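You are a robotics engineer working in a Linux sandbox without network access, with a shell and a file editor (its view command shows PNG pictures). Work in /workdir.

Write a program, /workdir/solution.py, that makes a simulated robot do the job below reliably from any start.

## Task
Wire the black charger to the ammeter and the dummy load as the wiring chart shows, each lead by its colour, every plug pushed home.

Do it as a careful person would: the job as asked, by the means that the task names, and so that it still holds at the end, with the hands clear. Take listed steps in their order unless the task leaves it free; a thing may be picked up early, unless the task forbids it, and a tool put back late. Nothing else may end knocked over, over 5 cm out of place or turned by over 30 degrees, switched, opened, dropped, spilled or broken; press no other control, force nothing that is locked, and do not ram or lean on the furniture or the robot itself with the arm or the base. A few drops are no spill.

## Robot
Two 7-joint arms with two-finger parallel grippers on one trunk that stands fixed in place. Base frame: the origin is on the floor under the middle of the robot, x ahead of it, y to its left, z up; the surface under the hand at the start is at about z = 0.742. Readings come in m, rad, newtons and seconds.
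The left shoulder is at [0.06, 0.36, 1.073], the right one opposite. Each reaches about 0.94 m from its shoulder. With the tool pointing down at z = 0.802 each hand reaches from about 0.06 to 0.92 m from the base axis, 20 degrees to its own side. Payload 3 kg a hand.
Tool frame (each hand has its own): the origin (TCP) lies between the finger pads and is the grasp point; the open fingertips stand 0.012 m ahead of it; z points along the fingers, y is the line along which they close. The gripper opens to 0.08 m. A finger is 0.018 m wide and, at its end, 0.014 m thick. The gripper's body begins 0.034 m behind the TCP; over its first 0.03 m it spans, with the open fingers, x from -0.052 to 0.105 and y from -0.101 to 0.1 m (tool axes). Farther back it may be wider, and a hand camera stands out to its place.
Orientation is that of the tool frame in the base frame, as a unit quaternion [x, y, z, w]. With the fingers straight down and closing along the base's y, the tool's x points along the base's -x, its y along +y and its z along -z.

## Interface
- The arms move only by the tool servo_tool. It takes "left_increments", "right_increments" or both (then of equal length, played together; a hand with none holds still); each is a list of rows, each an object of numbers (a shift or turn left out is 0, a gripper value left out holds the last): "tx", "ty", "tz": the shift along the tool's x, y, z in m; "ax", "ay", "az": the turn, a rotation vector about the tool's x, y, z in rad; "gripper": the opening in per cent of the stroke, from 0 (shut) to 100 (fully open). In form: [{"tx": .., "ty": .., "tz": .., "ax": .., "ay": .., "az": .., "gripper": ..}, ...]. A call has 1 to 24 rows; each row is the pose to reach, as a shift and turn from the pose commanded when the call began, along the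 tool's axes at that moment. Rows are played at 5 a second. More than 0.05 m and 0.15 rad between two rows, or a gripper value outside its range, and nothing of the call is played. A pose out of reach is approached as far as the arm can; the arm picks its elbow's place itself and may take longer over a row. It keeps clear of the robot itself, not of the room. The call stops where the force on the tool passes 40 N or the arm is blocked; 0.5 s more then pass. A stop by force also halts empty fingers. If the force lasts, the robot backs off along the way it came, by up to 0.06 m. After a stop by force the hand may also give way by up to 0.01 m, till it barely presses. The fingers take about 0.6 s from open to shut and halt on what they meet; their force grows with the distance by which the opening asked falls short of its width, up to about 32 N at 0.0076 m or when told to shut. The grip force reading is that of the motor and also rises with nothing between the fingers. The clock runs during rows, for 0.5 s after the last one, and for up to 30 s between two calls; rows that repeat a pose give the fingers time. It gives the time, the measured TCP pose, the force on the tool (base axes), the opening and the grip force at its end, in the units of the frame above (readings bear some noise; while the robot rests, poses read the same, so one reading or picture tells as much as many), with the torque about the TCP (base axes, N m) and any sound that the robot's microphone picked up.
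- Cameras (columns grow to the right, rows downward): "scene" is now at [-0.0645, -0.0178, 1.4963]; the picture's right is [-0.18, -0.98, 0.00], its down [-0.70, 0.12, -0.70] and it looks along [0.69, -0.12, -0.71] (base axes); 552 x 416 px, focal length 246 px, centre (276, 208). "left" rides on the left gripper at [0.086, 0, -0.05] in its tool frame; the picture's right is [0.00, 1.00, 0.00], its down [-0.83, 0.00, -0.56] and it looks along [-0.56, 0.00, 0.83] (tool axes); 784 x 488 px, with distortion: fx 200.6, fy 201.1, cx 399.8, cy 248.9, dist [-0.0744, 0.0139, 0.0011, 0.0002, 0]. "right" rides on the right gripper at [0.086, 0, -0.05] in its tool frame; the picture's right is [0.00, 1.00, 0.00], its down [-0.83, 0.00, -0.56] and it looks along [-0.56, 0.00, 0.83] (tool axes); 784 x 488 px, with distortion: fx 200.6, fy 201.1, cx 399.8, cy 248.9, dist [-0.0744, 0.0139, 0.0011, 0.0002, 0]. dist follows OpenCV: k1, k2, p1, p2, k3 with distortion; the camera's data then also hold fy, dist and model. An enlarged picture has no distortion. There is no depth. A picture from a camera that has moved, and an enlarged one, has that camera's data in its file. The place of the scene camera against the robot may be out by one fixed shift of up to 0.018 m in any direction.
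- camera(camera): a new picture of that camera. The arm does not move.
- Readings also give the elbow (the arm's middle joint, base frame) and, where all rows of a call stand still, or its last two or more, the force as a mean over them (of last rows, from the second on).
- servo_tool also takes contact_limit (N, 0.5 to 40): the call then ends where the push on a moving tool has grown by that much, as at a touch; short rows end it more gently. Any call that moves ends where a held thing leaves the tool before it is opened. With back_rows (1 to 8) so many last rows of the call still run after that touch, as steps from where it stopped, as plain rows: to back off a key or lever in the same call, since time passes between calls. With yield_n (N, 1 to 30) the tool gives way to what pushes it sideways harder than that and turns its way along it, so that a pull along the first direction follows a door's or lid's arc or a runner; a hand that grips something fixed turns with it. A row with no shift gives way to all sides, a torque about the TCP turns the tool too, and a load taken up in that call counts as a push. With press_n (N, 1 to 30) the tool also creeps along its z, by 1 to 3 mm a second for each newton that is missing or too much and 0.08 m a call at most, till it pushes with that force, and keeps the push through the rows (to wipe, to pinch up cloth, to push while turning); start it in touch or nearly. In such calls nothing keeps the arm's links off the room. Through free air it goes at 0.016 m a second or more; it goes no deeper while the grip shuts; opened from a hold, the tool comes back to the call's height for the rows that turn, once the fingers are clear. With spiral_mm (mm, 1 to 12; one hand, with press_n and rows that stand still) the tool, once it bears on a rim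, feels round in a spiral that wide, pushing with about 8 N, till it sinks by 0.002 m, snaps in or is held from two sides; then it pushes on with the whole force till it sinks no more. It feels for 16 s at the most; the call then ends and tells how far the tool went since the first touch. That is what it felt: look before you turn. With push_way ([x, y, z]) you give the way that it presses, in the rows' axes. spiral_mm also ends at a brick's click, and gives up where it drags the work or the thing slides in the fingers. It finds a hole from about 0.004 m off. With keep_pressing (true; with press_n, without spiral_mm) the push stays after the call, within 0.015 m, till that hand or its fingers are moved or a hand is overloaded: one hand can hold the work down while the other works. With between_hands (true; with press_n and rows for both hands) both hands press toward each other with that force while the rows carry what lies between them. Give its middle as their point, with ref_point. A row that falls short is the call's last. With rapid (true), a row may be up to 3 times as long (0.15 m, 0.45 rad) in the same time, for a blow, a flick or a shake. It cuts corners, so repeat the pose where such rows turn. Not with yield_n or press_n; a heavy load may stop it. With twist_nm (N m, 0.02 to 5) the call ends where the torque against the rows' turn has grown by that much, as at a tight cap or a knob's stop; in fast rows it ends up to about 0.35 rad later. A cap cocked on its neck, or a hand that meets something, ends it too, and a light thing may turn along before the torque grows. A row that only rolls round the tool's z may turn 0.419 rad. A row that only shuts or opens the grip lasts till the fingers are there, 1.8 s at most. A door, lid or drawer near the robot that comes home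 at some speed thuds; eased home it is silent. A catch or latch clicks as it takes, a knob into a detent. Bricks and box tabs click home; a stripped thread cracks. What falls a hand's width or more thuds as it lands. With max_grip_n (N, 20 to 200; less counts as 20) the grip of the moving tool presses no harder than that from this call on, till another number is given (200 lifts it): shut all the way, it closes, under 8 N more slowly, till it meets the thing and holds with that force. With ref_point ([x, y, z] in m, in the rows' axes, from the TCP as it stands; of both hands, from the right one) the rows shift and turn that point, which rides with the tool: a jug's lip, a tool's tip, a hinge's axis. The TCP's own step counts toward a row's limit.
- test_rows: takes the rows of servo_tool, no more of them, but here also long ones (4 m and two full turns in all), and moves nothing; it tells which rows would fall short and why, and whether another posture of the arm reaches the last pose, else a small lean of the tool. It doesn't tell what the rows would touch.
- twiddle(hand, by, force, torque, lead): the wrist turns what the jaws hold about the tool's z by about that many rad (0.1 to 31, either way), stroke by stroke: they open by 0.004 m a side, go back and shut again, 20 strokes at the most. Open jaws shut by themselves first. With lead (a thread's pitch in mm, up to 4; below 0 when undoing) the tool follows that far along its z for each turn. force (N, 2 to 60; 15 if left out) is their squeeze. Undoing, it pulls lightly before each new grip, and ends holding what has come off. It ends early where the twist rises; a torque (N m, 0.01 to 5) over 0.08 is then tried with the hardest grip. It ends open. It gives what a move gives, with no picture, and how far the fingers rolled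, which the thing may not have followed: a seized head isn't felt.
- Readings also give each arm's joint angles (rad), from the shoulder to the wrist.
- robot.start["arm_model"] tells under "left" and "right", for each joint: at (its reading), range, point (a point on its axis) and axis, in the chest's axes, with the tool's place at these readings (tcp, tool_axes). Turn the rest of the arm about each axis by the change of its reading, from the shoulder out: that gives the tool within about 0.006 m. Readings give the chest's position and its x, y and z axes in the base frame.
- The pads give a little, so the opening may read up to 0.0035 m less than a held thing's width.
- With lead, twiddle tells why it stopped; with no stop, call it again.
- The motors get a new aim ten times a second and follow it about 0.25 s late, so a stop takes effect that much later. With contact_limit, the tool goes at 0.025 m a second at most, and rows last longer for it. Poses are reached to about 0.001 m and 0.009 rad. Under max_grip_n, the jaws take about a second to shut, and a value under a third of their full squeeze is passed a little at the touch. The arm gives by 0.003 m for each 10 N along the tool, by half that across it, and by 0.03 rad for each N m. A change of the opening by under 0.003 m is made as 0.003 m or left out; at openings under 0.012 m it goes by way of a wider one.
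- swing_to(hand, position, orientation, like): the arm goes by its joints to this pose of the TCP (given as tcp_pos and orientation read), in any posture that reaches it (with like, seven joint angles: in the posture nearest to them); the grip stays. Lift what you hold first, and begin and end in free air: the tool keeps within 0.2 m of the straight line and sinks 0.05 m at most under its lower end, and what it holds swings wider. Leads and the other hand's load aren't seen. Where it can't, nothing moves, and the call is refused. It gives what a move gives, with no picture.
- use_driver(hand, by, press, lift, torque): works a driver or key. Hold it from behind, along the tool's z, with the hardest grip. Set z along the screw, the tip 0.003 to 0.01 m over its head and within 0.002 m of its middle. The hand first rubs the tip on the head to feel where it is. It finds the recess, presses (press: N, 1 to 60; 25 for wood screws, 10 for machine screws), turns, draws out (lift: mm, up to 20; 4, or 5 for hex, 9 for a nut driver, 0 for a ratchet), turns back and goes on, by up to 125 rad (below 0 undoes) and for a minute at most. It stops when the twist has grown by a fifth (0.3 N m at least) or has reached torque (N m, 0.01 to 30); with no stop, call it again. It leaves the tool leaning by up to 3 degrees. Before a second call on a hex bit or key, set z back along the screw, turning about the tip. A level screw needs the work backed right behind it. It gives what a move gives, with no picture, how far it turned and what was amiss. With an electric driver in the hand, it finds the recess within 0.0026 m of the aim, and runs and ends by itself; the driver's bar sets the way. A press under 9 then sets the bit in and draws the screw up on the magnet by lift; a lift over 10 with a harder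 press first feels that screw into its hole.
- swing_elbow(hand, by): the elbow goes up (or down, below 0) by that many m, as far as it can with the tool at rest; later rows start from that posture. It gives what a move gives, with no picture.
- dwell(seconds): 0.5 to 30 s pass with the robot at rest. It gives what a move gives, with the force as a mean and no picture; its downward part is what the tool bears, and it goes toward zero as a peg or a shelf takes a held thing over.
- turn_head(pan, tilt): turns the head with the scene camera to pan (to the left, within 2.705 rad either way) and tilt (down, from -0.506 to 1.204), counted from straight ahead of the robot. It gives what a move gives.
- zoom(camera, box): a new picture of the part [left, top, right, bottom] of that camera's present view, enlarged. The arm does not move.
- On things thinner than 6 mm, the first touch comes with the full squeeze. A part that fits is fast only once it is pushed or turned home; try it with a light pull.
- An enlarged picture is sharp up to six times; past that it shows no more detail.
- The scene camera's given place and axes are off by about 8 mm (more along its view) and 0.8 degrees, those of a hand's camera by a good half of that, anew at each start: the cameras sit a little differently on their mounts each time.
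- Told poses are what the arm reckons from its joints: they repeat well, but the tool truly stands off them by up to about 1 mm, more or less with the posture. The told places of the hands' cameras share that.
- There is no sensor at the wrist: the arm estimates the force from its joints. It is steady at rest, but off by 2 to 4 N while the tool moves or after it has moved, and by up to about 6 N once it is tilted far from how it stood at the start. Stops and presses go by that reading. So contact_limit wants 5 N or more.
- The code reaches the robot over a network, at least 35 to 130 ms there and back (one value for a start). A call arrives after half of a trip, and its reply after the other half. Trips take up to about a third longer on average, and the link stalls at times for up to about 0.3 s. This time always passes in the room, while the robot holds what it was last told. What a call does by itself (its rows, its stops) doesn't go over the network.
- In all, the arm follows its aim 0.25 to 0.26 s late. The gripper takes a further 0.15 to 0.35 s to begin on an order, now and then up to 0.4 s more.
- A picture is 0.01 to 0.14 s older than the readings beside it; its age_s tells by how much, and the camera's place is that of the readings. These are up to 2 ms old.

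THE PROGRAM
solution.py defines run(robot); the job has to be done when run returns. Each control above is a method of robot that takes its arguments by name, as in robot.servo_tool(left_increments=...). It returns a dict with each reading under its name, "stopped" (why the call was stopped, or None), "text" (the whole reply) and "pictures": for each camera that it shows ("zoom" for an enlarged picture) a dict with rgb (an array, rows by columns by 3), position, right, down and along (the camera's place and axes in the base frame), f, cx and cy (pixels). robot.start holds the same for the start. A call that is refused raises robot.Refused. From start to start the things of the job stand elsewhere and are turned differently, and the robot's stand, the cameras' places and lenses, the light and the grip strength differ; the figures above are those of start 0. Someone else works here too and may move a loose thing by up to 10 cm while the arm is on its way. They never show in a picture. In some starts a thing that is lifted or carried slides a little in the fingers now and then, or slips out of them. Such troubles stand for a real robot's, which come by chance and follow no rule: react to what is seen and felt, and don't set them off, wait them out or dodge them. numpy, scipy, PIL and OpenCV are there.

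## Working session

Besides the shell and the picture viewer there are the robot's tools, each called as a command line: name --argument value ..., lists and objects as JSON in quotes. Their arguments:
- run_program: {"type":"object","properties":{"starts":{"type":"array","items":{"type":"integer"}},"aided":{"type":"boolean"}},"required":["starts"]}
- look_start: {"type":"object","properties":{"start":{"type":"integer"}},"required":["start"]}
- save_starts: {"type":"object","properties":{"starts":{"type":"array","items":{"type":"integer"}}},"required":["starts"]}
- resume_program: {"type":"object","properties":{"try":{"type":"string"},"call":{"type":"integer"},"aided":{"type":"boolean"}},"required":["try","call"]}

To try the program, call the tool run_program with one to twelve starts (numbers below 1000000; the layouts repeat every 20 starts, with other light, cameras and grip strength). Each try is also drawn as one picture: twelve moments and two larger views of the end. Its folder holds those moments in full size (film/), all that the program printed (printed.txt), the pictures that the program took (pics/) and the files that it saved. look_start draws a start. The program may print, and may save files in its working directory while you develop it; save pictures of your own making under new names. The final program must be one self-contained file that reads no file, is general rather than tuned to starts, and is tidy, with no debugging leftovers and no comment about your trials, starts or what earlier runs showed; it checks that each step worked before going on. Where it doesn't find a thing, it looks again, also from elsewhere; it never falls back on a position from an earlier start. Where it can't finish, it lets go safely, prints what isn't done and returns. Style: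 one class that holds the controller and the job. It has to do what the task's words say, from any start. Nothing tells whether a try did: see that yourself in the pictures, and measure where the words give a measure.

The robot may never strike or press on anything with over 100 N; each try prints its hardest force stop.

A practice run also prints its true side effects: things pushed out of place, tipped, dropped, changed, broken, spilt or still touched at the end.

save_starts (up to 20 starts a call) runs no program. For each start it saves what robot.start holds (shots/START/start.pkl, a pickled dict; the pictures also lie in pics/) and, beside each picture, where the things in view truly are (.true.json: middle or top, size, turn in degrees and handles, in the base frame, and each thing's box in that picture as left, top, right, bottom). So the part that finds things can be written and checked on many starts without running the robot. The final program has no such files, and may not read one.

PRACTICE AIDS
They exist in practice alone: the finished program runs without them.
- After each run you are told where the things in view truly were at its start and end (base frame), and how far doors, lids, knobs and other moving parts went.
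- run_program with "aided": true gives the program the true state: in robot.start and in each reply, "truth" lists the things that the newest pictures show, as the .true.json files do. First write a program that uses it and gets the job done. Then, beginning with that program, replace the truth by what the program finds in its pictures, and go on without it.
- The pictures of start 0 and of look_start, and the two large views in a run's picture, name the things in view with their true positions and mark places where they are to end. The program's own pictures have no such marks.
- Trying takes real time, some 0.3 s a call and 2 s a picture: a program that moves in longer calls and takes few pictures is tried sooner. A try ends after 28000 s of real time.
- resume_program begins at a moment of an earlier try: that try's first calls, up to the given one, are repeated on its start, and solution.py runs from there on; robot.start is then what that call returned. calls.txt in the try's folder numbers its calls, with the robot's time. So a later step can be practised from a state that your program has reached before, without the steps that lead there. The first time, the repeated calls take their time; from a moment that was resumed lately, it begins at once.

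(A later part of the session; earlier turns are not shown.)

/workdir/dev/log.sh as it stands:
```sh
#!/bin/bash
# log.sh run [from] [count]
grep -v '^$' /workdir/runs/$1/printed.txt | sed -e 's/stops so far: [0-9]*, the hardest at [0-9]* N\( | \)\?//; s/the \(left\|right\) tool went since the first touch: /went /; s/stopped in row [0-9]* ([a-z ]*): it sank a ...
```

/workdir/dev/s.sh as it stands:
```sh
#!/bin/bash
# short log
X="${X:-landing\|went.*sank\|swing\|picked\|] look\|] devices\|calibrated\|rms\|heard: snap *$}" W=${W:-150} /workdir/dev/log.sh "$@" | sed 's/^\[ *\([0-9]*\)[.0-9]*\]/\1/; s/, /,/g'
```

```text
truly, at the start (base frame, m): red test lead middle [0.371, -0.153, 0.742]; red banana plug middle [0.421, -0.012, 0.748], turned -125.0 degrees; red banana plug middle [0.462, -0.033, 0.748], turned 168.0 degrees; black test lead middle [0.602, -0.242, 0.744]; black banana plug middle [0.514, -0.12, 0.748], turned -68.0 degrees; black banana plug middle [0.554, -0.099, 0.748], turned -67.0 degrees; yellow test lead middle [0.572, 0.315, 0.744]; yellow banana plug middle [0.516, 0.175, 0.748], turned -102.0 degrees; yellow banana plug middle [0.561, 0.165, 0.748], turned -103.0 degrees; green test lead middle [0.458, 0.241, 0.744]; green banana plug middle [0.419, 0.095, 0.748], turned -96.0 degrees; green banana plug middle [0.465, 0.09, 0.748], turned -97.0 degrees; nut spinner middle [0.549, 0.462, 0.757], turned 0.0 degrees; tested charger middle [0.798, 0.258, 0.786], turned -76.0 degrees; red bus bar middle [0.544, 0.555, 0.755], turned -87.0 degrees; blue bus bar middle [0.479, 0.555, 0.755], turned 93.0 degrees
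truly, at the end (base frame, m): red test lead middle [0.516, 0.148, 0.757]; red banana plug middle [0.673, 0.183, 0.784], turned 104.0 degrees; red banana plug middle [0.643, 0.099, 0.784], turned -125.0 degrees; black test lead middle [0.566, 0.037, 0.771]; black banana plug middle [0.643, -0.144, 0.784], turned -97.0 degrees; black banana plug middle [0.663, 0.225, 0.783], turned 105.0 degrees; yellow test lead middle [0.514, 0.027, 0.757]; yellow banana plug middle [0.643, 0.051, 0.784], turned -47.0 degrees; yellow banana plug middle [0.643, -0.056, 0.784], turned 87.0 degrees; green test lead middle [0.54, 0.078, 0.762]; green banana plug middle [0.643, -0.1, 0.784], turned -12.0 degrees; green banana plug middle [0.653, 0.269, 0.784], turned 90.0 degrees; brown return box inner wall middle [0.415, -0.449, 0.741], turned to 0.0 degrees (shut 90.0, open 0.0); blue bus bar middle [0.479, 0.555, 0.755], turned 93.0 degrees; brown return box right front ear middle [0.455, -0.551, 0.742], turned to 0.0 degrees (shut 90.0, open 0.0); brown return box wall top middle [0.437, -0.449, 0.741], turned to 0.0 degrees (shut 90.0, open 0.0)
truly, parts that move: brown return box left back ear turns from 90 (shut) to 0 (open) degrees: 0 at the start, 0 to 0 on the way, 0 at the end; brown return box left side turns from 90 (shut) to 0 (open) degrees: 0 at the start, 0 to 0 on the way, 0 at the end; brown return box inner wall turns from 90 (shut) to 0 (open) degrees: 0 at the start, 0 to 0 on the way, 0 at the end; brown return box right front ear turns from 90 (shut) to 0 (open) degrees: -0 at the start, -0 to -0 on the way, 0 at the end; brown return box wall top turns from 90 (shut) to 0 (open) degrees: -0 at the start, -0 to -0 on the way, 0 at the end; brown return box front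 wall turns from 90 (shut) to 0 (open) degrees: -0 at the start, -0 to -0 on the way, -0 at the end; brown return box left front ear turns from 90 (shut) to 0 (open) degrees: -0 at the start, -0 to -0 on the way, -0 at the end; brown return box left lid wing turns from 90 (shut) to 0 (open) degrees: 0 at the start, 0 to 0 on the way, 0 at the end



































































































































































































































































































































































































































































































































































































































































































































































































































































































































































































































































































































































































































































































































































































































































































































































































































































































































































































































































































































































































































































































































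




























































































































































































































































































































































































































































end

start 37: the program ran to its end; ended at 1143 s after 501 calls; force stops 0; side effects: none; picture: runs/037_start37/film.png
truly, at the start (base frame, m): red test lead middle [0.583, -0.265, 0.744]; red banana plug middle [0.501, -0.139, 0.748], turned -73.0 degrees; red banana plug middle [0.543, -0.121, 0.748], turned -83.0 degrees; black test lead middle [0.682, -0.237, 0.744]; black banana plug middle [0.599, -0.118, 0.748], turned -55.0 degrees; black banana plug middle [0.637, -0.092, 0.748], turned -64.0 degrees; yellow test lead middle [0.623, 0.203, 0.744]; yellow banana plug middle [0.631, 0.064, 0.748], turned -96.0 degrees; yellow banana plug middle [0.676, 0.059, 0.748], turned -93.0 degrees; green test lead middle [0.513, 0.216, 0.744]; green banana plug middle [0.488, 0.093, 0.748], turned -127.0 degrees; green banana plug middle [0.526, 0.067, 0.748], turned -120.0 degrees; brown return box left back ear middle [0.643, -0.4, 0.741], turned to 0.0 degrees (shut 90.0, open 0.0); brown return box left side middle [0.576, -0.399, 0.741], turned to 0.0 degrees (shut 90.0, open 0.0); brown return box left lid wing middle [0.709, -0.41, 0.741], turned to 0.0 degrees (shut 90.0, open 0.0); brown return box left front ear middle [0.507, -0.4, 0.741], turned to -0.0 degrees (shut 90.0, open 0.0)
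truly, at the end (base frame, m): red test lead middle [0.563, 0.039, 0.758]; red banana plug middle [0.693, 0.049, 0.784], turned -99.0 degrees; red banana plug middle [0.66, 0.153, 0.784], turned 113.0 degrees; black test lead middle [0.61, -0.006, 0.758]; black banana plug middle [0.693, -0.194, 0.784], turned 167.0 degrees; black banana plug middle [0.651, 0.196, 0.783], turned -101.0 degrees; yellow test lead middle [0.566, -0.033, 0.764]; yellow banana plug middle [0.693, 0.001, 0.784], turned 74.0 degrees; yellow banana plug middle [0.693, -0.106, 0.784], turned -101.0 degrees; green test lead middle [0.589, 0.051, 0.768]; green banana plug middle [0.692, -0.15, 0.784], turned 89.0 degrees; green banana plug middle [0.641, 0.238, 0.784], turned -146.0 degrees; brown return box inner wall middle [0.463, -0.5, 0.741], turned to 0.0 degrees (shut 90.0, open 0.0); brown return box wall top middle [0.485, -0.5, 0.741], turned to -0.0 degrees (shut 90.0, open 0.0); brown return box front wall middle [0.508, -0.5, 0.741], turned to -0.0 degrees (shut 90.0, open 0.0); blue bus bar middle [0.53, 0.505, 0.755], turned 93.0 degrees
truly, parts that move: brown return box left back ear turns from 90 (shut) to 0 (open) degrees: 0 at the start, 0 to 0 on the way, 0 at the end; brown return box left side turns from 90 (shut) to 0 (open) degrees: 0 at the start, 0 to 0 on the way, 0 at the end; brown return box left lid wing turns from 90 (shut) to 0 (open) degrees: 0 at the start, 0 to 0 on the way, 0 at the end; brown return box left front ear turns from 90 (shut) to 0 (open) degrees: -0 at the start, -0 to -0 on the way, -0 at the end; brown return box inner wall turns from 90 (shut) to 0 (open) degrees: 0 at the start, 0 to 0 on the way, 0 at the end; brown return box wall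 top turns from 90 (shut) to 0 (open) degrees: -0 at the start, -0 to -0 on the way, -0 at the end; brown return box front wall turns from 90 (shut) to 0 (open) degrees: -0 at the start, -0 to -0 on the way, -0 at the end; brown return box right front ear turns from 90 (shut) to 0 (open) degrees: -0 at the start, -0 to -0 on the way, -0 at the end


































































































































































































































































































































































































































































































































































































































































































































































































































































































































































































































































































































































































































































































































































































































































































































































































































































































































































































































































































































































































































































































































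





























































































































































































































































































































































































































































end
```

```bash
cd /workdir; export X='landing\|went.*sank\|swing\|picked\|] devices\|calibrated\|rms\|heard: snap *|* *@\|INSERT True\| hold \|] look\|MOVE wire\|MOVE relay\|@lay_down\|WIDTH 0.002\|^end'; for s in 20 23 24 25; do echo == $s; W=130 dev/s.sh 037_start$s; done
```

```text
== 20
98 MOVE rake red right c1.39 [[0.71,-0.231,0,20,0],[0.642,-0.231,0,20,0]] v21 stuck r 4s
Trying again: the plug has slid too far in the fingers
347 * TOUCH row 3 @recover
497 * TOUCH row 6 @pick
500 * TOUCH row 3 @back_out
556 MOVE draw green left c1.08 [[0.537,0.151,-105,8,0],[0.537,0.211,-105,8,0]] v70 stuck 6s
655 test: right hand would fall short: row 3,4,5,6,7,8 (row 3: joint 2,7 at its end (1 is at the shoulder); short by 0.
812 END seated 8
== 23
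52 MOVE rake black right c1.22 [[0.643,-0.066,-0,12,0],[0.605,-0.066,-0,12,0]] v16 stuck ybb 9s
127 MOVE rake yellow left c0.75 [[0.627,0.061,9,12,0],[0.576,0.076,9,12,0]] v25 stuck yb 4s
265 MOVE rake black right c0.95 [[0.681,-0.08,-0,33,0],[0.598,-0.079,-0,33,0]] v39 stuck b 7s
273 * TOUCH row 7 @reach_down
276 * TOUCH row 2 @rake
Trying again: the plug has slid too far in the fingers
501 * TOUCH row 2 @recover
844 END seated 8
== 24
110 MOVE rake green right c1.64 [[0.485,-0.1,-0,12,0],[0.451,-0.084,-0,12,0]] v21 stuck bg 9s
195 MOVE rake black left c0.83 [[0.527,-0.196,0,27,0],[0.474,-0.197,0,27,0]] v30 stuck b 6s
295 MOVE draw yellow right c1.95 [[0.348,-0.002,114,8,0],[0.303,-0.002,114,8,0]] v40 stuck 10s
306 WIDTH 0.003 27.8 [ 0.3475 -0.0019 0.7564]
326 MOVE draw yellow right c2.87 [[0.3,0.017,90,8,0],[0.255,0.017,90,8,0]] v44 stuck 6s
343 WIDTH 0.003 26.9 [0.2996 0.0173 0.7552]
362 MOVE draw yellow right c3.21 [[0.285,0.066,36,8,0],[0.327,0.108,36,8,0]] v48 stuck 4s
Trying again: other leads lie over the yellow plug
Trying again: there is no room to grip the green plug
Trying again: there is no room to grip the green plug
Trying again: there is no room to grip the green plug
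Trying again: there is no room to grip the green plug
Trying again: other leads lie over the black plug
1097 MOVE rake black right c1.14 [[0.493,-0.274,0,12,0],[0.426,-0.243,0,12,0]] v140 stuck 7s
1208 END seated 8
== 25
53 MOVE rake black right c0.83 [[0.548,-0.222,0,12,0],[0.467,-0.26,0,12,0]] v16 stuck ybb 8s
135 MOVE rake yellow left c0.64 [[0.554,0.055,-0,12,0],[0.486,0.056,-0,12,0]] v25 stuck yb 5s
164 MOVE rake black left c1.08 [[0.582,-0.195,0,33,0],[0.501,-0.196,0,33,0]] v29 stuck b 4s
178 * TOUCH row 16 @rake
451 MOVE draw yellow left c1.22 [[0.464,0.006,-49,8,0],[0.464,0.066,-49,8,0]] v57 stuck 5s
Trying again: other leads lie over the green plug
707 MOVE draw green left c1.14 [[0.427,0.028,-90,8,0],[0.428,0.118,-90,8,0]] v85 stuck 3s
Trying again: other leads lie over the green plug
819 MOVE draw green left c1.12 [[0.383,0.052,-90,8,0],[0.384,0.142,-90,8,0]] v101 stuck 2s
869 WIDTH 0.0018 16.8 [0.3975 0.0719 0.7617]
Trying again: the fingers didn't close on the green plug
Trying again: the fingers didn't close on the green plug
1002 END seated 8
```

```bash
cd /workdir; export X='landing\|went.*sank\|swing\|picked\|] devices\|calibrated\|rms\|heard: snap *|* *@\|INSERT True\| hold \|] look\|MOVE wire\|MOVE relay\|@lay_down\|WIDTH 0.002\|^end'; for s in 26 27 30 37; do echo == $s; W=130 dev/s.sh 037_start$s; done
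```

```text
== 26
50 MOVE rake black right c0.91 [[0.548,-0.083,0,12,0],[0.465,-0.084,0,12,0]] v16 stuck ybb 7s
125 MOVE rake yellow left c0.61 [[0.55,0.094,-0,12,0],[0.497,0.094,-0,12,0]] v25 stuck yb 4s
158 MOVE rake black left c2.63 [[0.601,-0.22,0,33,0],[0.445,-0.148,0,33,0]] v29 stuck b 4s
319 CHARGER moved [-4.1 0.6] 0.1
339 * TOUCH row 6 @pick
Trying again: something is in the way of the fingers at the yellow plug
Trying again: other leads lie over the red plug
737 MOVE draw red right c1.19 [[0.382,-0.077,-19,8,0],[0.334,-0.134,-19,8,0]] v92 stuck 3s
846 END seated 8
== 27
153 MOVE rake black right c1.28 [[0.639,-0.052,-0,12,0],[0.605,-0.036,-0,12,0]] v26 stuck bb 8s
237 MOVE rake black right c0.86 [[0.676,-0.033,-0,33,0],[0.593,-0.033,-0,33,0]] v35 stuck b 9s
249 * TOUCH row 11 @rake
433 SHORT at [ 0.579 -0.109 0.836 -50.689 13.602 -0.291] goal [ 0.551 -0.076 0.806 -51.364 27. 0. ] [2.857,-0.63,-2.344,2.
Trying again: the right arm fell short of its aim
875 END seated 8
== 30
243 MOVE rake black right c0.78 [[0.583,-0.11,0,12,0],[0.53,-0.11,0,12,0]] v34 stuck b 9s
727 END seated 8
== 37
43 MOVE rake yellow left c1.15 [[0.651,0.055,-0,12,0],[0.569,0.153,-0,12,0]] v16 stuck yyb 5s
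130 MOVE rake black right c0.72 [[0.665,-0.102,0,20,0],[0.627,-0.103,0,20,0]] v25 stuck yb 7s
Trying again: other leads lie over the yellow plug
174 MOVE draw yellow left c2.40 [[0.558,0.175,-88,-20,0],[0.548,0.218,-88,-20,0]] v34 stuck y 3s
Trying again: other leads lie over the yellow plug
221 MOVE draw yellow left c1.33 [[0.55,0.314,-126,-20,0],[0.543,0.343,-126,-20,0]] v43 stuck y 3s
639 MOVE draw yellow left c1.13 [[0.531,0.309,79,8,0],[0.514,0.382,79,8,0]] v85 stuck yy 3s
679 MOVE tow yellow right c5.32 [[0.511,0.269,88,8,0],[0.508,-0.094,70,8,0],[0.548,-0.064,70,8,0]] v89 stuck yy
711 WIDTH 0.0322 26.6 [0.5449 0.4107 0.765 ]
727 * TOUCH row 8 @handle_lifted
881 MOVE draw yellow left c2.68 [[0.59,0.164,1,8,0],[0.454,0.228,1,8,0]] v106 stuck y 3s
896 * TOUCH row 9 @draw
901 * TOUCH row 3 @let_go
903 * heard: pop | TOUCH row 4 @lift_clear
906 * TOUCH row 5 @lift_clear
908 * TOUCH row 2 @lift_clear
914 * TOUCH row 2 @lift_clear
915 LOW after lift [0.4963 0.1823 0.8975] [ 7.1 -13.4 -5.2]
926 MOVE rake green left c1.37 [[0.59,0.143,13,12,0],[0.508,0.079,13,12,0]] v110 stuck yg 3s
965 MOVE draw yellow left c1.10 [[0.567,0.156,20,8,0],[0.459,0.237,20,8,0]] v114 stuck y 4s
1142 END seated 8
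```

```bash
cd /workdir; export X='landing\|went.*sank\|swing\|] devices\|calibrated\|rms\|heard: snap *|* *@\|INSERT True\| hold \|@lay_down\|WIDTH 0.002\|^end'; W=200 dev/s.sh 037_start24 | awk '$1>270 && $1<800 || /Trying/' | cut -c1-200 | head -50
```

```text
285 look 0 r(0.380,-0.222,77|0.08 e2) r(0.335,-0.212,77|0.08 e2) y(0.383,-0.082,-63|0.11 e1) b(0.434,-0.253,56|0.16 e0) b(0.441,-0.179,127|0.25 e2) g(0.410,-0.095,-58|0.08 e1) g(0.440,-0.100,-90|0.
295 MOVE draw yellow right c1.95 [[0.348,-0.002,114,8,0],[0.303,-0.002,114,8,0]] v40 stuck 10s
306 WIDTH 0.003 27.8 [ 0.3475 -0.0019 0.7564]
326 look 0 r(0.334,-0.211,77|0.05 e2) r(0.379,-0.221,77|0.06 e1) y(0.354,-0.070,-41|0.07 e1) b(0.433,-0.252,56|0.12 e0) b(0.440,-0.179,128|0.16 e2) g(0.440,-0.099,-90|0.08 e0) g(0.384,-0.076,-34|
326 MOVE draw yellow right c2.87 [[0.3,0.017,90,8,0],[0.255,0.017,90,8,0]] v44 stuck 6s
343 WIDTH 0.003 26.9 [0.2996 0.0173 0.7552]
362 look 0 r(0.335,-0.212,77|0.05 e2) r(0.379,-0.221,77|0.06 e1) y(0.314,-0.066,-36|0.05 e1) b(0.433,-0.253,56|0.11 e1) b(0.440,-0.179,128|0.17 e2) g(0.344,-0.071,-32|0.08 e1) g(0.440,-0.099,-90|
362 MOVE draw yellow right c3.21 [[0.285,0.066,36,8,0],[0.327,0.108,36,8,0]] v48 stuck 4s
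395 look 0 r(0.335,-0.212,77|0.05 e2) r(0.380,-0.221,77|0.06 e2) y(0.288,-0.047,-82|0.08 e1) b(0.433,-0.253,56|0.12 e0) b(0.441,-0.179,128|0.16 e2) g(0.341,-0.076,-49|0.06 e0) g(0.440,-0.099,-90|
403 MOVE wire yellow left load c5.07 [[0.285,-0.025,-83,27,0],[0.533,-0.206,0,27,0]] v52 stuck 9s
Trying again: other leads lie over the yellow plug
414 look 0 r(0.335,-0.212,77|0.08 e2) r(0.379,-0.222,77|0.08 e2) y(0.288,-0.047,-82|0.09 e1) b(0.433,-0.253,56|0.16 e1) b(0.441,-0.179,126|0.27 e3) g(0.340,-0.077,-49|0.08 e0) g(0.440,-0.100,-90|
414 MOVE relay green left c0.56 [[0.329,-0.064,-50,8,0],[0.342,-0.015,-44,8,0]] v57 stuck 5s
458 look 0 r(0.379,-0.222,77|0.08 e2) r(0.335,-0.212,77|0.08 e2) y(0.279,-0.039,-67|0.09 e0) b(0.433,-0.253,56|0.16 e1) b(0.441,-0.179,127|0.27 e2) g(0.359,-0.027,-28|0.11 e0) g(0.440,-0.100,-90|
458 MOVE wire yellow left load c4.50 [[0.271,-0.02,-67,22,0],[0.534,-0.206,0,22,0]] v62 stuck 4s
531 look 0 r(0.379,-0.222,77|0.08 e2) r(0.334,-0.212,77|0.08 e2) b(0.433,-0.252,57|0.17 e0) b(0.442,-0.179,125|0.33 e3) g(0.348,-0.053,-47|0.07 e0) g(0.440,-0.099,-89|0.19 e0)
538 MOVE wire black right load c3.29 [[0.421,-0.271,57,27,0],[0.533,-0.294,0,27,0]] v68 stuck 7s
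595 look 0 r(0.335,-0.211,77|0.05 e2) r(0.380,-0.221,77|0.06 e1) b(0.442,-0.179,126|0.28 e3) g(0.348,-0.052,-47|0.07 e0) g(0.440,-0.099,-89|0.14 e1)
595 MOVE wire green right load c2.25 [[0.334,-0.037,-47,22,0],[0.534,-0.25,0,22,0]] v74 stuck 3s
Trying again: there is no room to grip the green plug
607 look 0 r(0.334,-0.212,77|0.05 e2) r(0.379,-0.221,77|0.06 e1) b(0.442,-0.179,126|0.28 e3) g(0.348,-0.052,-47|0.07 e0) g(0.440,-0.099,-89|0.15 e0)
607 MOVE wire green right load c2.25 [[0.334,-0.037,-47,22,0],[0.534,-0.25,0,22,0]] v79 stuck 3s
Trying again: there is no room to grip the green plug
618 look 0 r(0.335,-0.211,77|0.05 e2) r(0.380,-0.221,77|0.06 e1) b(0.442,-0.179,126|0.28 e3) g(0.348,-0.052,-47|0.07 e0) g(0.440,-0.099,-89|0.14 e0)
625 MOVE wire green left load c2.98 [[0.44,-0.078,-90,27,0],[0.533,-0.25,0,27,0]] v84 stuck 6s
691 look 0 r(0.380,-0.221,77|0.08 e2) r(0.335,-0.212,77|0.08 e2) b(0.460,-0.205,-57|0.48 e11) g(0.346,-0.055,-44|0.08 e1)
691 MOVE relay red left c0.31 [[0.377,-0.234,-103,8,0],[0.423,-0.271,-158,8,0]] v90 stuck 4s
743 look 0 r(0.436,-0.266,25|0.06 e2) r(0.334,-0.212,77|0.08 e3) b(0.460,-0.205,-58|0.48 e11) g(0.346,-0.056,-44|0.07 e0)
743 MOVE wire red left ammeter c1.49 [[0.416,-0.275,25,27,0],[0.533,-0.051,-0,27,0]] v95 stuck 2s
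Trying again: there is no room to grip the green plug
Trying again: there is no room to grip the green plug
Trying again: other leads lie over the black plug
```

run_program --starts '[21,22,28,29,31,32,35,39]' --aided true

```text
start 21: the program ran to its end; ended at 711 s after 320 calls; force stops 1, the hardest at 40 N; side effects: none; picture: runs/038_start21/film.png
truly, at the start (base frame, m): red test lead middle [0.475, -0.313, 0.744]; red banana plug middle [0.482, -0.163, 0.748], turned -92.0 degrees; red banana plug middle [0.527, -0.172, 0.748], turned -70.0 degrees; black test lead middle [0.52, -0.341, 0.745]; black banana plug middle [0.582, -0.205, 0.748], turned -39.0 degrees; black banana plug middle [0.621, -0.23, 0.748], turned -105.0 degrees; yellow test lead middle [0.579, 0.077, 0.744]; yellow banana plug middle [0.572, -0.073, 0.748], turned -83.0 degrees; yellow banana plug middle [0.618, -0.068, 0.748], turned -84.0 degrees; green test lead middle [0.421, 0.141, 0.742]; green banana plug middle [0.447, -0.007, 0.748], turned -65.0 degrees; green banana plug middle [0.491, 0.008, 0.748], turned -2.0 degrees; tested charger middle [0.825, 0.115, 0.786], turned -83.0 degrees; nut spinner middle [0.6, 0.312, 0.757], turned 0.0 degrees; brown return box left front ear middle [0.507, -0.5, 0.741], turned to -0.0 degrees (shut 90.0, open 0.0); brown return box left side middle [0.576, -0.499, 0.741], turned to 0.0 degrees (shut 90.0, open 0.0)
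truly, at the end (base frame, m): red test lead middle [0.571, -0.064, 0.761]; red banana plug middle [0.693, 0.054, 0.784], turned 98.0 degrees; red banana plug middle [0.693, -0.051, 0.784], turned -99.0 degrees; black test lead middle [0.588, -0.104, 0.76]; black banana plug middle [0.688, 0.098, 0.784], turned 103.0 degrees; black banana plug middle [0.693, -0.294, 0.784], turned 104.0 degrees; yellow test lead middle [0.571, -0.106, 0.756]; yellow banana plug middle [0.693, -0.099, 0.784], turned 76.0 degrees; yellow banana plug middle [0.693, -0.206, 0.783], turned -84.0 degrees; green test lead middle [0.603, -0.058, 0.772]; green banana plug middle [0.682, 0.141, 0.784], turned 98.0 degrees; green banana plug middle [0.693, -0.25, 0.784], turned -91.0 degrees; brown return box inner wall middle [0.463, -0.6, 0.741], turned to 0.0 degrees (shut 90.0, open 0.0); brown return box left front ear middle [0.507, -0.5, 0.741], turned to -0.0 degrees (shut 90.0, open 0.0); brown return box wall top middle [0.485, -0.6, 0.741], turned to -0.0 degrees (shut 90.0, open 0.0); brown return box front wall middle [0.508, -0.6, 0.741], turned to -0.0 degrees (shut 90.0, open 0.0)
truly, parts that move: brown return box left front ear turns from 90 (shut) to 0 (open) degrees: -0 at the start, -0 to -0 on the way, -0 at the end; brown return box left side turns from 90 (shut) to 0 (open) degrees: 0 at the start, 0 to 0 on the way, 0 at the end; brown return box left back ear turns from 90 (shut) to 0 (open) degrees: 0 at the start, 0 to 0 on the way, 0 at the end; brown return box left lid wing turns from 90 (shut) to 0 (open) degrees: 0 at the start, 0 to 0 on the way, 0 at the end; brown return box inner wall turns from 90 (shut) to 0 (open) degrees: 0 at the start, 0 to 0 on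 the way, 0 at the end; brown return box wall top turns from 90 (shut) to 0 (open) degrees: -0 at the start, -0 to -0 on the way, -0 at the end; brown return box front wall turns from 90 (shut) to 0 (open) degrees: -0 at the start, -0 to -0 on the way, -0 at the end





















































































































































































































































































































































































































































































































































































































































































































































































































































































































































































































































































































































































































































































































































































































































































































































































































































































































































































































































































































































































































































































































































































































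










































































































































































































































































































































































end

start 22: the program ran to its end; ended at 1112 s after 504 calls; force stops 1, the hardest at 40 N; side effects: none; picture: runs/038_start22/film.png
truly, at the start (base frame, m): red test lead middle [0.483, -0.193, 0.744]; red banana plug middle [0.413, -0.06, 0.748], turned -73.0 degrees; red banana plug middle [0.456, -0.045, 0.748], turned -58.0 degrees; black test lead middle [0.545, -0.161, 0.744]; black banana plug middle [0.51, -0.014, 0.748], turned -81.0 degrees; black banana plug middle [0.556, -0.011, 0.748], turned -83.0 degrees; yellow test lead middle [0.581, 0.26, 0.744]; yellow banana plug middle [0.563, 0.11, 0.748], turned -88.0 degrees; yellow banana plug middle [0.609, 0.112, 0.748], turned -89.0 degrees; green test lead middle [0.444, 0.327, 0.744]; green banana plug middle [0.451, 0.177, 0.748], turned -79.0 degrees; green banana plug middle [0.496, 0.186, 0.748], turned -77.0 degrees; tested charger middle [0.777, 0.202, 0.786], turned -90.0 degrees; nut spinner middle [0.55, 0.412, 0.757], turned 0.0 degrees; brown return box left side middle [0.526, -0.399, 0.741], turned to 0.0 degrees (shut 90.0, open 0.0); brown return box left front ear middle [0.457, -0.4, 0.741], turned to -0.0 degrees (shut 90.0, open 0.0)
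truly, at the end (base frame, m): red test lead middle [0.564, 0.022, 0.775]; red banana plug middle [0.643, 0.049, 0.784], turned 122.0 degrees; red banana plug middle [0.638, 0.159, 0.784], turned -55.0 degrees; black test lead middle [0.565, 0.004, 0.765]; black banana plug middle [0.638, 0.203, 0.784], turned 97.0 degrees; black banana plug middle [0.643, -0.194, 0.784], turned 85.0 degrees; yellow test lead middle [0.533, 0.016, 0.755]; yellow banana plug middle [0.643, -0.106, 0.783], turned 58.0 degrees; yellow banana plug middle [0.643, 0.001, 0.784], turned -45.0 degrees; green test lead middle [0.542, 0.05, 0.76]; green banana plug middle [0.643, -0.15, 0.783], turned 69.0 degrees; green banana plug middle [0.638, 0.247, 0.783], turned -76.0 degrees; brown return box inner wall middle [0.413, -0.5, 0.741], turned to 0.0 degrees (shut 90.0, open 0.0); brown return box wall top middle [0.435, -0.5, 0.741], turned to -0.0 degrees (shut 90.0, open 0.0); brown return box front wall middle [0.458, -0.5, 0.741], turned to -0.0 degrees (shut 90.0, open 0.0); blue bus bar middle [0.48, 0.505, 0.755], turned 93.0 degrees
truly, parts that move: brown return box left side turns from 90 (shut) to 0 (open) degrees: 0 at the start, 0 to 0 on the way, 0 at the end; brown return box left front ear turns from 90 (shut) to 0 (open) degrees: -0 at the start, -0 to -0 on the way, -0 at the end; brown return box left back ear turns from 90 (shut) to 0 (open) degrees: 0 at the start, 0 to 0 on the way, 0 at the end; brown return box inner wall turns from 90 (shut) to 0 (open) degrees: 0 at the start, 0 to 0 on the way, 0 at the end; brown return box wall top turns from 90 (shut) to 0 (open) degrees: -0 at the start, -0 to -0 on the way, -0 at the end; brown return box front wall turns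 from 90 (shut) to 0 (open) degrees: -0 at the start, -0 to -0 on the way, -0 at the end; brown return box right front ear turns from 90 (shut) to 0 (open) degrees: -0 at the start, -0 to -0 on the way, -0 at the end; brown return box left lid wing turns from 90 (shut) to 0 (open) degrees: 0 at the start, 0 to 0 on the way, 0 at the end













































































































































































































































































































































































































































































































































































































































































































































































































































































































































































































































































































































































































































































































































































































































































































































































































































































































































































































































































































































































































































































































































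


















































































































































































































































































































































































































































end

start 28: the program ran to its end; ended at 1126 s after 490 calls; force stops 0; side effects: none; picture: runs/038_start28/film.png
truly, at the start (base frame, m): red test lead middle [0.405, -0.127, 0.744]; red banana plug middle [0.392, 0.023, 0.748], turned -93.0 degrees; red banana plug middle [0.438, 0.02, 0.748], turned -95.0 degrees; black test lead middle [0.59, -0.233, 0.744]; black banana plug middle [0.509, -0.106, 0.748], turned -72.0 degrees; black banana plug middle [0.551, -0.088, 0.748], turned -74.0 degrees; yellow test lead middle [0.62, 0.238, 0.744]; yellow banana plug middle [0.508, 0.138, 0.748], turned -129.0 degrees; yellow banana plug middle [0.544, 0.109, 0.748], turned -130.0 degrees; green test lead middle [0.497, 0.397, 0.744]; green banana plug middle [0.498, 0.247, 0.748], turned -88.0 degrees; green banana plug middle [0.544, 0.254, 0.748], turned -84.0 degrees; tested charger middle [0.725, 0.246, 0.786], turned -86.0 degrees; nut spinner middle [0.556, 0.452, 0.758], turned 1.0 degrees; brown return box left back ear middle [0.593, -0.35, 0.741], turned to 0.0 degrees (shut 90.0, open 0.0); brown return box left side middle [0.526, -0.349, 0.741], turned to 0.0 degrees (shut 90.0, open 0.0)
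truly, at the end (base frame, m): red test lead middle [0.478, 0.114, 0.757]; red banana plug middle [0.591, 0.189, 0.784], turned 114.0 degrees; red banana plug middle [0.643, 0.099, 0.784], turned -91.0 degrees; black test lead middle [0.541, 0.041, 0.762]; black banana plug middle [0.643, -0.144, 0.784], turned -138.0 degrees; black banana plug middle [0.588, 0.233, 0.784], turned 122.0 degrees; yellow test lead middle [0.545, -0.021, 0.755]; yellow banana plug middle [0.643, -0.056, 0.783], turned -23.0 degrees; yellow banana plug middle [0.643, 0.051, 0.784], turned 87.0 degrees; green test lead middle [0.511, 0.083, 0.764]; green banana plug middle [0.643, -0.1, 0.784], turned -109.0 degrees; green banana plug middle [0.585, 0.277, 0.784], turned 101.0 degrees; brown return box inner wall middle [0.418, -0.447, 0.741], turned to -0.0 degrees (shut 90.0, open 0.0); brown return box right front ear middle [0.453, -0.551, 0.742], turned to -0.0 degrees (shut 90.0, open 0.0); brown return box wall top middle [0.44, -0.449, 0.741], turned to -0.0 degrees (shut 90.0, open 0.0); blue bus bar middle [0.479, 0.557, 0.755], turned 91.0 degrees
truly, parts that move: brown return box left back ear turns from 90 (shut) to 0 (open) degrees: 0 at the start, 0 to 0 on the way, 0 at the end; brown return box left side turns from 90 (shut) to 0 (open) degrees: 0 at the start, 0 to 0 on the way, 0 at the end; brown return box inner wall turns from 90 (shut) to 0 (open) degrees: 0 at the start, 0 to 0 on the way, -0 at the end; brown return box right front ear turns from 90 (shut) to 0 (open) degrees: -0 at the start, -0 to -0 on the way, -0 at the end; brown return box wall top turns from 90 (shut) to 0 (open) degrees: -0 at the start, -0 to -0 on the way, -0 at the end; brown return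 box front wall turns from 90 (shut) to 0 (open) degrees: -0 at the start, -0 to -0 on the way, -0 at the end; brown return box left front ear turns from 90 (shut) to 0 (open) degrees: -0 at the start, -0 to -0 on the way, 0 at the end; brown return box left lid wing turns from 90 (shut) to 0 (open) degrees: 0 at the start, 0 to 0 on the way, -0 at the end

























































































































































































































































































































































































































































































































































































































































































































































































































































































































































































































































































































































































































































































































































































































































































































































































































































































































































































































































































































































































































































































































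






































































































































































































































































































































































































































































end

start 29: the program ran to its end; ended at 916 s after 408 calls; force stops 0; side effects: none; picture: runs/038_start29/film.png
truly, at the start (base frame, m): red test lead middle [0.435, -0.178, 0.743]; red banana plug middle [0.448, -0.028, 0.748], turned -113.0 degrees; red banana plug middle [0.493, -0.039, 0.748], turned -106.0 degrees; black test lead middle [0.577, -0.104, 0.744]; black banana plug middle [0.633, 0.036, 0.748], turned -120.0 degrees; black banana plug middle [0.673, 0.013, 0.748], turned -121.0 degrees; yellow test lead middle [0.604, 0.339, 0.744]; yellow banana plug middle [0.613, 0.189, 0.748], turned -77.0 degrees; yellow banana plug middle [0.658, 0.199, 0.748], turned -78.0 degrees; green test lead middle [0.53, 0.235, 0.744]; green banana plug middle [0.519, 0.085, 0.748], turned -85.0 degrees; green banana plug middle [0.564, 0.089, 0.748], turned -86.0 degrees; brown return box left side middle [0.576, -0.299, 0.741], turned to 0.0 degrees (shut 90.0, open 0.0); brown return box left front ear middle [0.507, -0.3, 0.741], turned to -0.0 degrees (shut 90.0, open 0.0); nut spinner middle [0.6, 0.512, 0.757], turned 0.0 degrees; brown return box left back ear middle [0.643, -0.3, 0.741], turned to 0.0 degrees (shut 90.0, open 0.0)
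truly, at the end (base frame, m): red test lead middle [0.56, 0.183, 0.76]; red banana plug middle [0.693, 0.149, 0.784], turned 70.0 degrees; red banana plug middle [0.695, 0.263, 0.784], turned 96.0 degrees; black test lead middle [0.591, 0.104, 0.76]; black banana plug middle [0.687, 0.306, 0.784], turned 110.0 degrees; black banana plug middle [0.693, -0.094, 0.784], turned 96.0 degrees; yellow test lead middle [0.634, 0.12, 0.756]; yellow banana plug middle [0.693, 0.101, 0.784], turned 106.0 degrees; yellow banana plug middle [0.693, -0.006, 0.784], turned -57.0 degrees; green test lead middle [0.615, 0.155, 0.766]; green banana plug middle [0.68, 0.35, 0.784], turned -90.0 degrees; green banana plug middle [0.693, -0.05, 0.784], turned -97.0 degrees; brown return box right front ear middle [0.509, -0.507, 0.741], turned to -0.0 degrees (shut 90.0, open 0.0); brown return box inner wall middle [0.471, -0.405, 0.741], turned to 0.0 degrees (shut 90.0, open 0.0); brown return box wall top middle [0.493, -0.406, 0.741], turned to 0.0 degrees (shut 90.0, open 0.0); blue bus bar middle [0.53, 0.605, 0.755], turned 93.0 degrees
truly, parts that move: brown return box left side turns from 90 (shut) to 0 (open) degrees: 0 at the start, 0 to 0 on the way, 0 at the end; brown return box left front ear turns from 90 (shut) to 0 (open) degrees: -0 at the start, -0 to -0 on the way, -0 at the end; brown return box left back ear turns from 90 (shut) to 0 (open) degrees: 0 at the start, 0 to 0 on the way, 0 at the end; brown return box left lid wing turns from 90 (shut) to 0 (open) degrees: 0 at the start, 0 to 0 on the way, 0 at the end; brown return box right front ear turns from 90 (shut) to 0 (open) degrees: -0 at the start, -0 to -0 on the way, -0 at the end; brown return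 box inner wall turns from 90 (shut) to 0 (open) degrees: 0 at the start, 0 to 0 on the way, 0 at the end; brown return box wall top turns from 90 (shut) to 0 (open) degrees: -0 at the start, -0 to -0 on the way, 0 at the end; brown return box front wall turns from 90 (shut) to 0 (open) degrees: -0 at the start, -0 to -0 on the way, -0 at the end



































































































































































































































































































































































































































































































































































































































































































































































































































































































































































































































































































































































































































































































































































































































































































































































































































































































































































































































































































































































































































































































































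




























































































































































































































































































































































































































































end

start 31: the program ran to its end; ended at 778 s after 350 calls; force stops 0; side effects: none; picture: runs/038_start31/film.png
truly, at the start (base frame, m): red test lead middle [0.4, -0.3, 0.744]; red banana plug middle [0.431, -0.153, 0.748], turned -121.0 degrees; red banana plug middle [0.474, -0.169, 0.748], turned -117.0 degrees; black test lead middle [0.59, -0.388, 0.744]; black banana plug middle [0.57, -0.239, 0.748], turned -89.0 degrees; black banana plug middle [0.616, -0.239, 0.748], turned -83.0 degrees; yellow test lead middle [0.555, 0.056, 0.744]; yellow banana plug middle [0.501, -0.085, 0.748], turned -102.0 degrees; yellow banana plug middle [0.546, -0.095, 0.748], turned -103.0 degrees; green test lead middle [0.467, 0.194, 0.744]; green banana plug middle [0.411, 0.055, 0.748], turned -101.0 degrees; green banana plug middle [0.456, 0.045, 0.748], turned -102.0 degrees; tested charger middle [0.797, 0.072, 0.786], turned -105.0 degrees; nut spinner middle [0.558, 0.356, 0.756], turned -33.0 degrees; red bus bar middle [0.544, 0.405, 0.755], turned -87.0 degrees; cream insulating barrier middle [0.624, 0.405, 0.753], turned -93.0 degrees
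truly, at the end (base frame, m): red test lead middle [0.505, 0.011, 0.757]; red banana plug middle [0.652, 0.066, 0.784], turned -170.0 degrees; red banana plug middle [0.643, -0.051, 0.784], turned 87.0 degrees; black test lead middle [0.619, -0.107, 0.782]; black banana plug middle [0.643, -0.294, 0.784], turned 92.0 degrees; black banana plug middle [0.663, 0.109, 0.784], turned -108.0 degrees; yellow test lead middle [0.514, -0.123, 0.757]; yellow banana plug middle [0.643, -0.099, 0.783], turned 68.0 degrees; yellow banana plug middle [0.643, -0.206, 0.783], turned 72.0 degrees; green test lead middle [0.59, -0.041, 0.781]; green banana plug middle [0.674, 0.151, 0.784], turned -93.0 degrees; green banana plug middle [0.64, -0.25, 0.784], turned -88.0 degrees; brown return box inner wall middle [0.413, -0.6, 0.741], turned to 0.0 degrees (shut 90.0, open 0.0); brown return box left front ear middle [0.457, -0.5, 0.741], turned to -0.0 degrees (shut 90.0, open 0.0); brown return box wall top middle [0.435, -0.6, 0.741], turned to 0.0 degrees (shut 90.0, open 0.0); brown return box front wall middle [0.458, -0.6, 0.741], turned to -0.0 degrees (shut 90.0, open 0.0)
truly, parts that move: brown return box left back ear turns from 90 (shut) to 0 (open) degrees: 0 at the start, 0 to 0 on the way, 0 at the end; brown return box left side turns from 90 (shut) to 0 (open) degrees: -0 at the start, -0 to -0 on the way, -0 at the end; brown return box inner wall turns from 90 (shut) to 0 (open) degrees: -0 at the start, -0 to -0 on the way, 0 at the end; brown return box left front ear turns from 90 (shut) to 0 (open) degrees: -0 at the start, -0 to -0 on the way, -0 at the end; brown return box wall top turns from 90 (shut) to 0 (open) degrees: -0 at the start, -0 to -0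 on the way, 0 at the end; brown return box front wall turns from 90 (shut) to 0 (open) degrees: -0 at the start, -0 to -0 on the way, -0 at the end; brown return box left lid wing turns from 90 (shut) to 0 (open) degrees: 0 at the start, 0 to 0 on the way, 0 at the end

















































































































































































































































































































































































































































































































































































































































































































































































































































































































































































































































































































































































































































































































































































































































































































































































































































































































































































































































































































































































































































































































































































































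














































































































































































































































































































































































end

start 32: the program ran to its end; ended at 984 s after 491 calls; force stops 0; side effects: none; picture: runs/038_start32/film.png
truly, at the start (base frame, m): red test lead middle [0.543, -0.172, 0.744]; red banana plug middle [0.547, -0.025, 0.748], turned -44.0 degrees; red banana plug middle [0.605, -0.029, 0.748], turned 81.0 degrees; black test lead middle [0.594, -0.046, 0.744]; black banana plug middle [0.541, 0.093, 0.748], turned -85.0 degrees; black banana plug middle [0.585, 0.105, 0.748], turned -86.0 degrees; yellow test lead middle [0.611, 0.377, 0.744]; yellow banana plug middle [0.562, 0.235, 0.748], turned -100.0 degrees; yellow banana plug middle [0.607, 0.227, 0.748], turned -100.0 degrees; green test lead middle [0.482, 0.326, 0.744]; green banana plug middle [0.465, 0.177, 0.748], turned -87.0 degrees; green banana plug middle [0.511, 0.178, 0.748], turned -88.0 degrees; brown return box left front ear middle [0.507, -0.3, 0.741], turned to 0.0 degrees (shut 90.0, open 0.0); nut spinner middle [0.6, 0.512, 0.757], turned 0.0 degrees; brown return box left side middle [0.576, -0.299, 0.741], turned to -0.0 degrees (shut 90.0, open 0.0)
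truly, at the end (base frame, m): red test lead middle [0.615, 0.094, 0.763]; red banana plug middle [0.729, 0.229, 0.783], turned 111.0 degrees; red banana plug middle [0.693, 0.149, 0.784], turned -122.0 degrees; black test lead middle [0.51, -0.18, 0.744]; black banana plug middle [0.6, -0.119, 0.753], turned 176.0 degrees; black banana plug middle [0.626, -0.117, 0.748], turned -109.0 degrees; yellow test lead middle [0.582, -0.009, 0.758]; yellow banana plug middle [0.692, 0.101, 0.784], turned -81.0 degrees; yellow banana plug middle [0.693, -0.006, 0.784], turned -64.0 degrees; green test lead middle [0.583, 0.123, 0.76]; green banana plug middle [0.693, -0.05, 0.784], turned 155.0 degrees; green banana plug middle [0.697, 0.312, 0.784], turned 114.0 degrees; brown return box inner wall middle [0.459, -0.423, 0.741], turned to 0.0 degrees (shut 90.0, open 0.0); brown return box right front ear middle [0.511, -0.52, 0.742], turned to 0.0 degrees (shut 90.0, open 0.0); brown return box wall top middle [0.481, -0.421, 0.741], turned to 0.0 degrees (shut 90.0, open 0.0); brown return box front wall middle [0.503, -0.419, 0.741], turned to -0.0 degrees (shut 90.0, open 0.0)
truly, parts that move: brown return box left front ear turns from 90 (shut) to 0 (open) degrees: 0 at the start, 0 to 0 on the way, 0 at the end; brown return box left side turns from 90 (shut) to 0 (open) degrees: -0 at the start, -0 to -0 on the way, 0 at the end; brown return box left back ear turns from 90 (shut) to 0 (open) degrees: 0 at the start, 0 to 0 on the way, 0 at the end; brown return box left lid wing turns from 90 (shut) to 0 (open) degrees: 0 at the start, 0 to 0 on the way, 0 at the end; brown return box right front ear turns from 90 (shut) to 0 (open) degrees: -0 at the start, -0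 to -0 on the way, 0 at the end; brown return box inner wall turns from 90 (shut) to 0 (open) degrees: 0 at the start, 0 to 0 on the way, 0 at the end; brown return box wall top turns from 90 (shut) to 0 (open) degrees: 0 at the start, 0 to 0 on the way, 0 at the end; brown return box front wall turns from 90 (shut) to 0 (open) degrees: -0 at the start, -0 to -0 on the way, -0 at the end

























































































































































































































































































































































































































































































































































































































































































































































































































































































































































































































































































































































































































































































































































































































































































































































































































































































































































































































































































































































































































































































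






































































































































































































































































































































































































































































































end

start 35: the program ran to its end; ended at 883 s after 387 calls; force stops 0; side effects: none; picture: runs/038_start35/film.png
truly, at the start (base frame, m): red test lead middle [0.494, -0.21, 0.744]; red banana plug middle [0.474, -0.061, 0.748], turned -94.0 degrees; red banana plug middle [0.52, -0.061, 0.748], turned -91.0 degrees; black test lead middle [0.508, -0.31, 0.745]; black banana plug middle [0.551, -0.165, 0.748], turned 64.0 degrees; black banana plug middle [0.593, -0.186, 0.748], turned -129.0 degrees; yellow test lead middle [0.602, 0.182, 0.744]; yellow banana plug middle [0.608, 0.032, 0.748], turned -75.0 degrees; yellow banana plug middle [0.653, 0.041, 0.748], turned -78.0 degrees; green test lead middle [0.586, 0.068, 0.745]; green banana plug middle [0.597, -0.082, 0.748], turned -37.0 degrees; green banana plug middle [0.642, -0.071, 0.748], turned -48.0 degrees; brown return box left front ear middle [0.507, -0.45, 0.741], turned to -0.0 degrees (shut 90.0, open 0.0); brown return box left side middle [0.576, -0.449, 0.741], turned to 0.0 degrees (shut 90.0, open 0.0); nut spinner middle [0.6, 0.362, 0.757], turned 0.0 degrees; brown return box left back ear middle [0.643, -0.45, 0.741], turned to 0.0 degrees (shut 90.0, open 0.0)
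truly, at the end (base frame, m): red test lead middle [0.579, 0.002, 0.763]; red banana plug middle [0.693, -0.001, 0.784], turned -99.0 degrees; red banana plug middle [0.719, 0.085, 0.784], turned 101.0 degrees; black test lead middle [0.592, -0.059, 0.762]; black banana plug middle [0.71, 0.128, 0.784], turned 102.0 degrees; black banana plug middle [0.693, -0.244, 0.784], turned -115.0 degrees; yellow test lead middle [0.58, -0.07, 0.756]; yellow banana plug middle [0.692, -0.049, 0.783], turned -30.0 degrees; yellow banana plug middle [0.693, -0.156, 0.784], turned 95.0 degrees; green test lead middle [0.625, -0.001, 0.765]; green banana plug middle [0.702, 0.171, 0.784], turned -143.0 degrees; green banana plug middle [0.692, -0.2, 0.784], turned -87.0 degrees; brown return box inner wall middle [0.463, -0.55, 0.741], turned to 0.0 degrees (shut 90.0, open 0.0); brown return box wall top middle [0.485, -0.55, 0.741], turned to 0.0 degrees (shut 90.0, open 0.0); brown return box front wall middle [0.508, -0.55, 0.741], turned to -0.0 degrees (shut 90.0, open 0.0); brown return box left front ear middle [0.507, -0.45, 0.741], turned to -0.0 degrees (shut 90.0, open 0.0)
truly, parts that move: brown return box left front ear turns from 90 (shut) to 0 (open) degrees: -0 at the start, -0 to -0 on the way, -0 at the end; brown return box left side turns from 90 (shut) to 0 (open) degrees: 0 at the start, 0 to 0 on the way, 0 at the end; brown return box left back ear turns from 90 (shut) to 0 (open) degrees: 0 at the start, 0 to 0 on the way, 0 at the end; brown return box inner wall turns from 90 (shut) to 0 (open) degrees: 0 at the start, 0 to 0 on the way, 0 at the end; brown return box wall top turns from 90 (shut) to 0 (open) degrees: -0 at the start, -0 to -0 on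 the way, 0 at the end; brown return box front wall turns from 90 (shut) to 0 (open) degrees: -0 at the start, -0 to -0 on the way, -0 at the end; brown return box left lid wing turns from 90 (shut) to 0 (open) degrees: 0 at the start, 0 to 0 on the way, 0 at the end




















































































































































































































































































































































































































































































































































































































































































































































































































































































































































































































































































































































































































































































































































































































































































































































































































































































































































































































































































































































































































































































































































































































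











































































































































































































































































































































































end

start 39: the program ran to its end; ended at 864 s after 368 calls; force stops 0; side effects: none; picture: runs/038_start39/film.png
truly, at the start (base frame, m): red test lead middle [0.473, -0.286, 0.744]; red banana plug middle [0.389, -0.161, 0.748], turned -55.0 degrees; red banana plug middle [0.431, -0.142, 0.748], turned -37.0 degrees; black test lead middle [0.529, -0.268, 0.745]; black banana plug middle [0.542, -0.116, 0.748], turned -148.0 degrees; black banana plug middle [0.585, -0.132, 0.748], turned -151.0 degrees; yellow test lead middle [0.602, 0.114, 0.744]; yellow banana plug middle [0.584, -0.036, 0.748], turned -88.0 degrees; yellow banana plug middle [0.63, -0.034, 0.748], turned -88.0 degrees; green test lead middle [0.356, 0.117, 0.74]; green banana plug middle [0.386, -0.03, 0.748], turned -60.0 degrees; green banana plug middle [0.429, -0.014, 0.748], turned 9.0 degrees; brown return box left back ear middle [0.593, -0.399, 0.741], turned to 0.0 degrees (shut 90.0, open 0.0); brown return box left side middle [0.526, -0.399, 0.741], turned to -0.0 degrees (shut 90.0, open 0.0); brown return box left lid wing middle [0.659, -0.409, 0.741], turned to 0.0 degrees (shut 90.0, open 0.0); brown return box left front ear middle [0.457, -0.399, 0.741], turned to 0.0 degrees (shut 90.0, open 0.0)
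truly, at the end (base frame, m): red test lead middle [0.529, 0.07, 0.76]; red banana plug middle [0.643, 0.049, 0.784], turned 94.0 degrees; red banana plug middle [0.679, 0.13, 0.784], turned 104.0 degrees; black test lead middle [0.543, -0.012, 0.764]; black banana plug middle [0.668, 0.173, 0.784], turned 103.0 degrees; black banana plug middle [0.643, -0.194, 0.784], turned -115.0 degrees; yellow test lead middle [0.518, -0.015, 0.759]; yellow banana plug middle [0.643, 0.001, 0.784], turned -85.0 degrees; yellow banana plug middle [0.643, -0.106, 0.784], turned -86.0 degrees; green test lead middle [0.541, 0.026, 0.764]; green banana plug middle [0.643, -0.15, 0.784], turned 108.0 degrees; green banana plug middle [0.658, 0.216, 0.784], turned -165.0 degrees; brown return box inner wall middle [0.413, -0.5, 0.741], turned to 0.0 degrees (shut 90.0, open 0.0); brown return box wall top middle [0.435, -0.5, 0.741], turned to 0.0 degrees (shut 90.0, open 0.0); brown return box front wall middle [0.458, -0.5, 0.741], turned to -0.0 degrees (shut 90.0, open 0.0); blue bus bar middle [0.479, 0.505, 0.755], turned 93.0 degrees
truly, parts that move: brown return box left back ear turns from 90 (shut) to 0 (open) degrees: 0 at the start, 0 to 0 on the way, 0 at the end; brown return box left side turns from 90 (shut) to 0 (open) degrees: -0 at the start, -0 to -0 on the way, -0 at the end; brown return box left lid wing turns from 90 (shut) to 0 (open) degrees: 0 at the start, 0 to 0 on the way, 0 at the end; brown return box left front ear turns from 90 (shut) to 0 (open) degrees: 0 at the start, 0 to 0 on the way, 0 at the end; brown return box inner wall turns from 90 (shut) to 0 (open) degrees: -0 at the start, -0 to -0 on the way, 0 at the end; brown return box wall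 top turns from 90 (shut) to 0 (open) degrees: -0 at the start, -0 to -0 on the way, 0 at the end; brown return box front wall turns from 90 (shut) to 0 (open) degrees: -0 at the start, -0 to -0 on the way, -0 at the end; brown return box right front ear turns from 90 (shut) to 0 (open) degrees: 0 at the start, 0 to 0 on the way, -0 at the end






































































































































































































































































































































































































































































































































































































































































































































































































































































































































































































































































































































































































































































































































































































































































































































































































































































































































































































































































































































































































































































































































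

























































































































































































































































































































































































































































end
```

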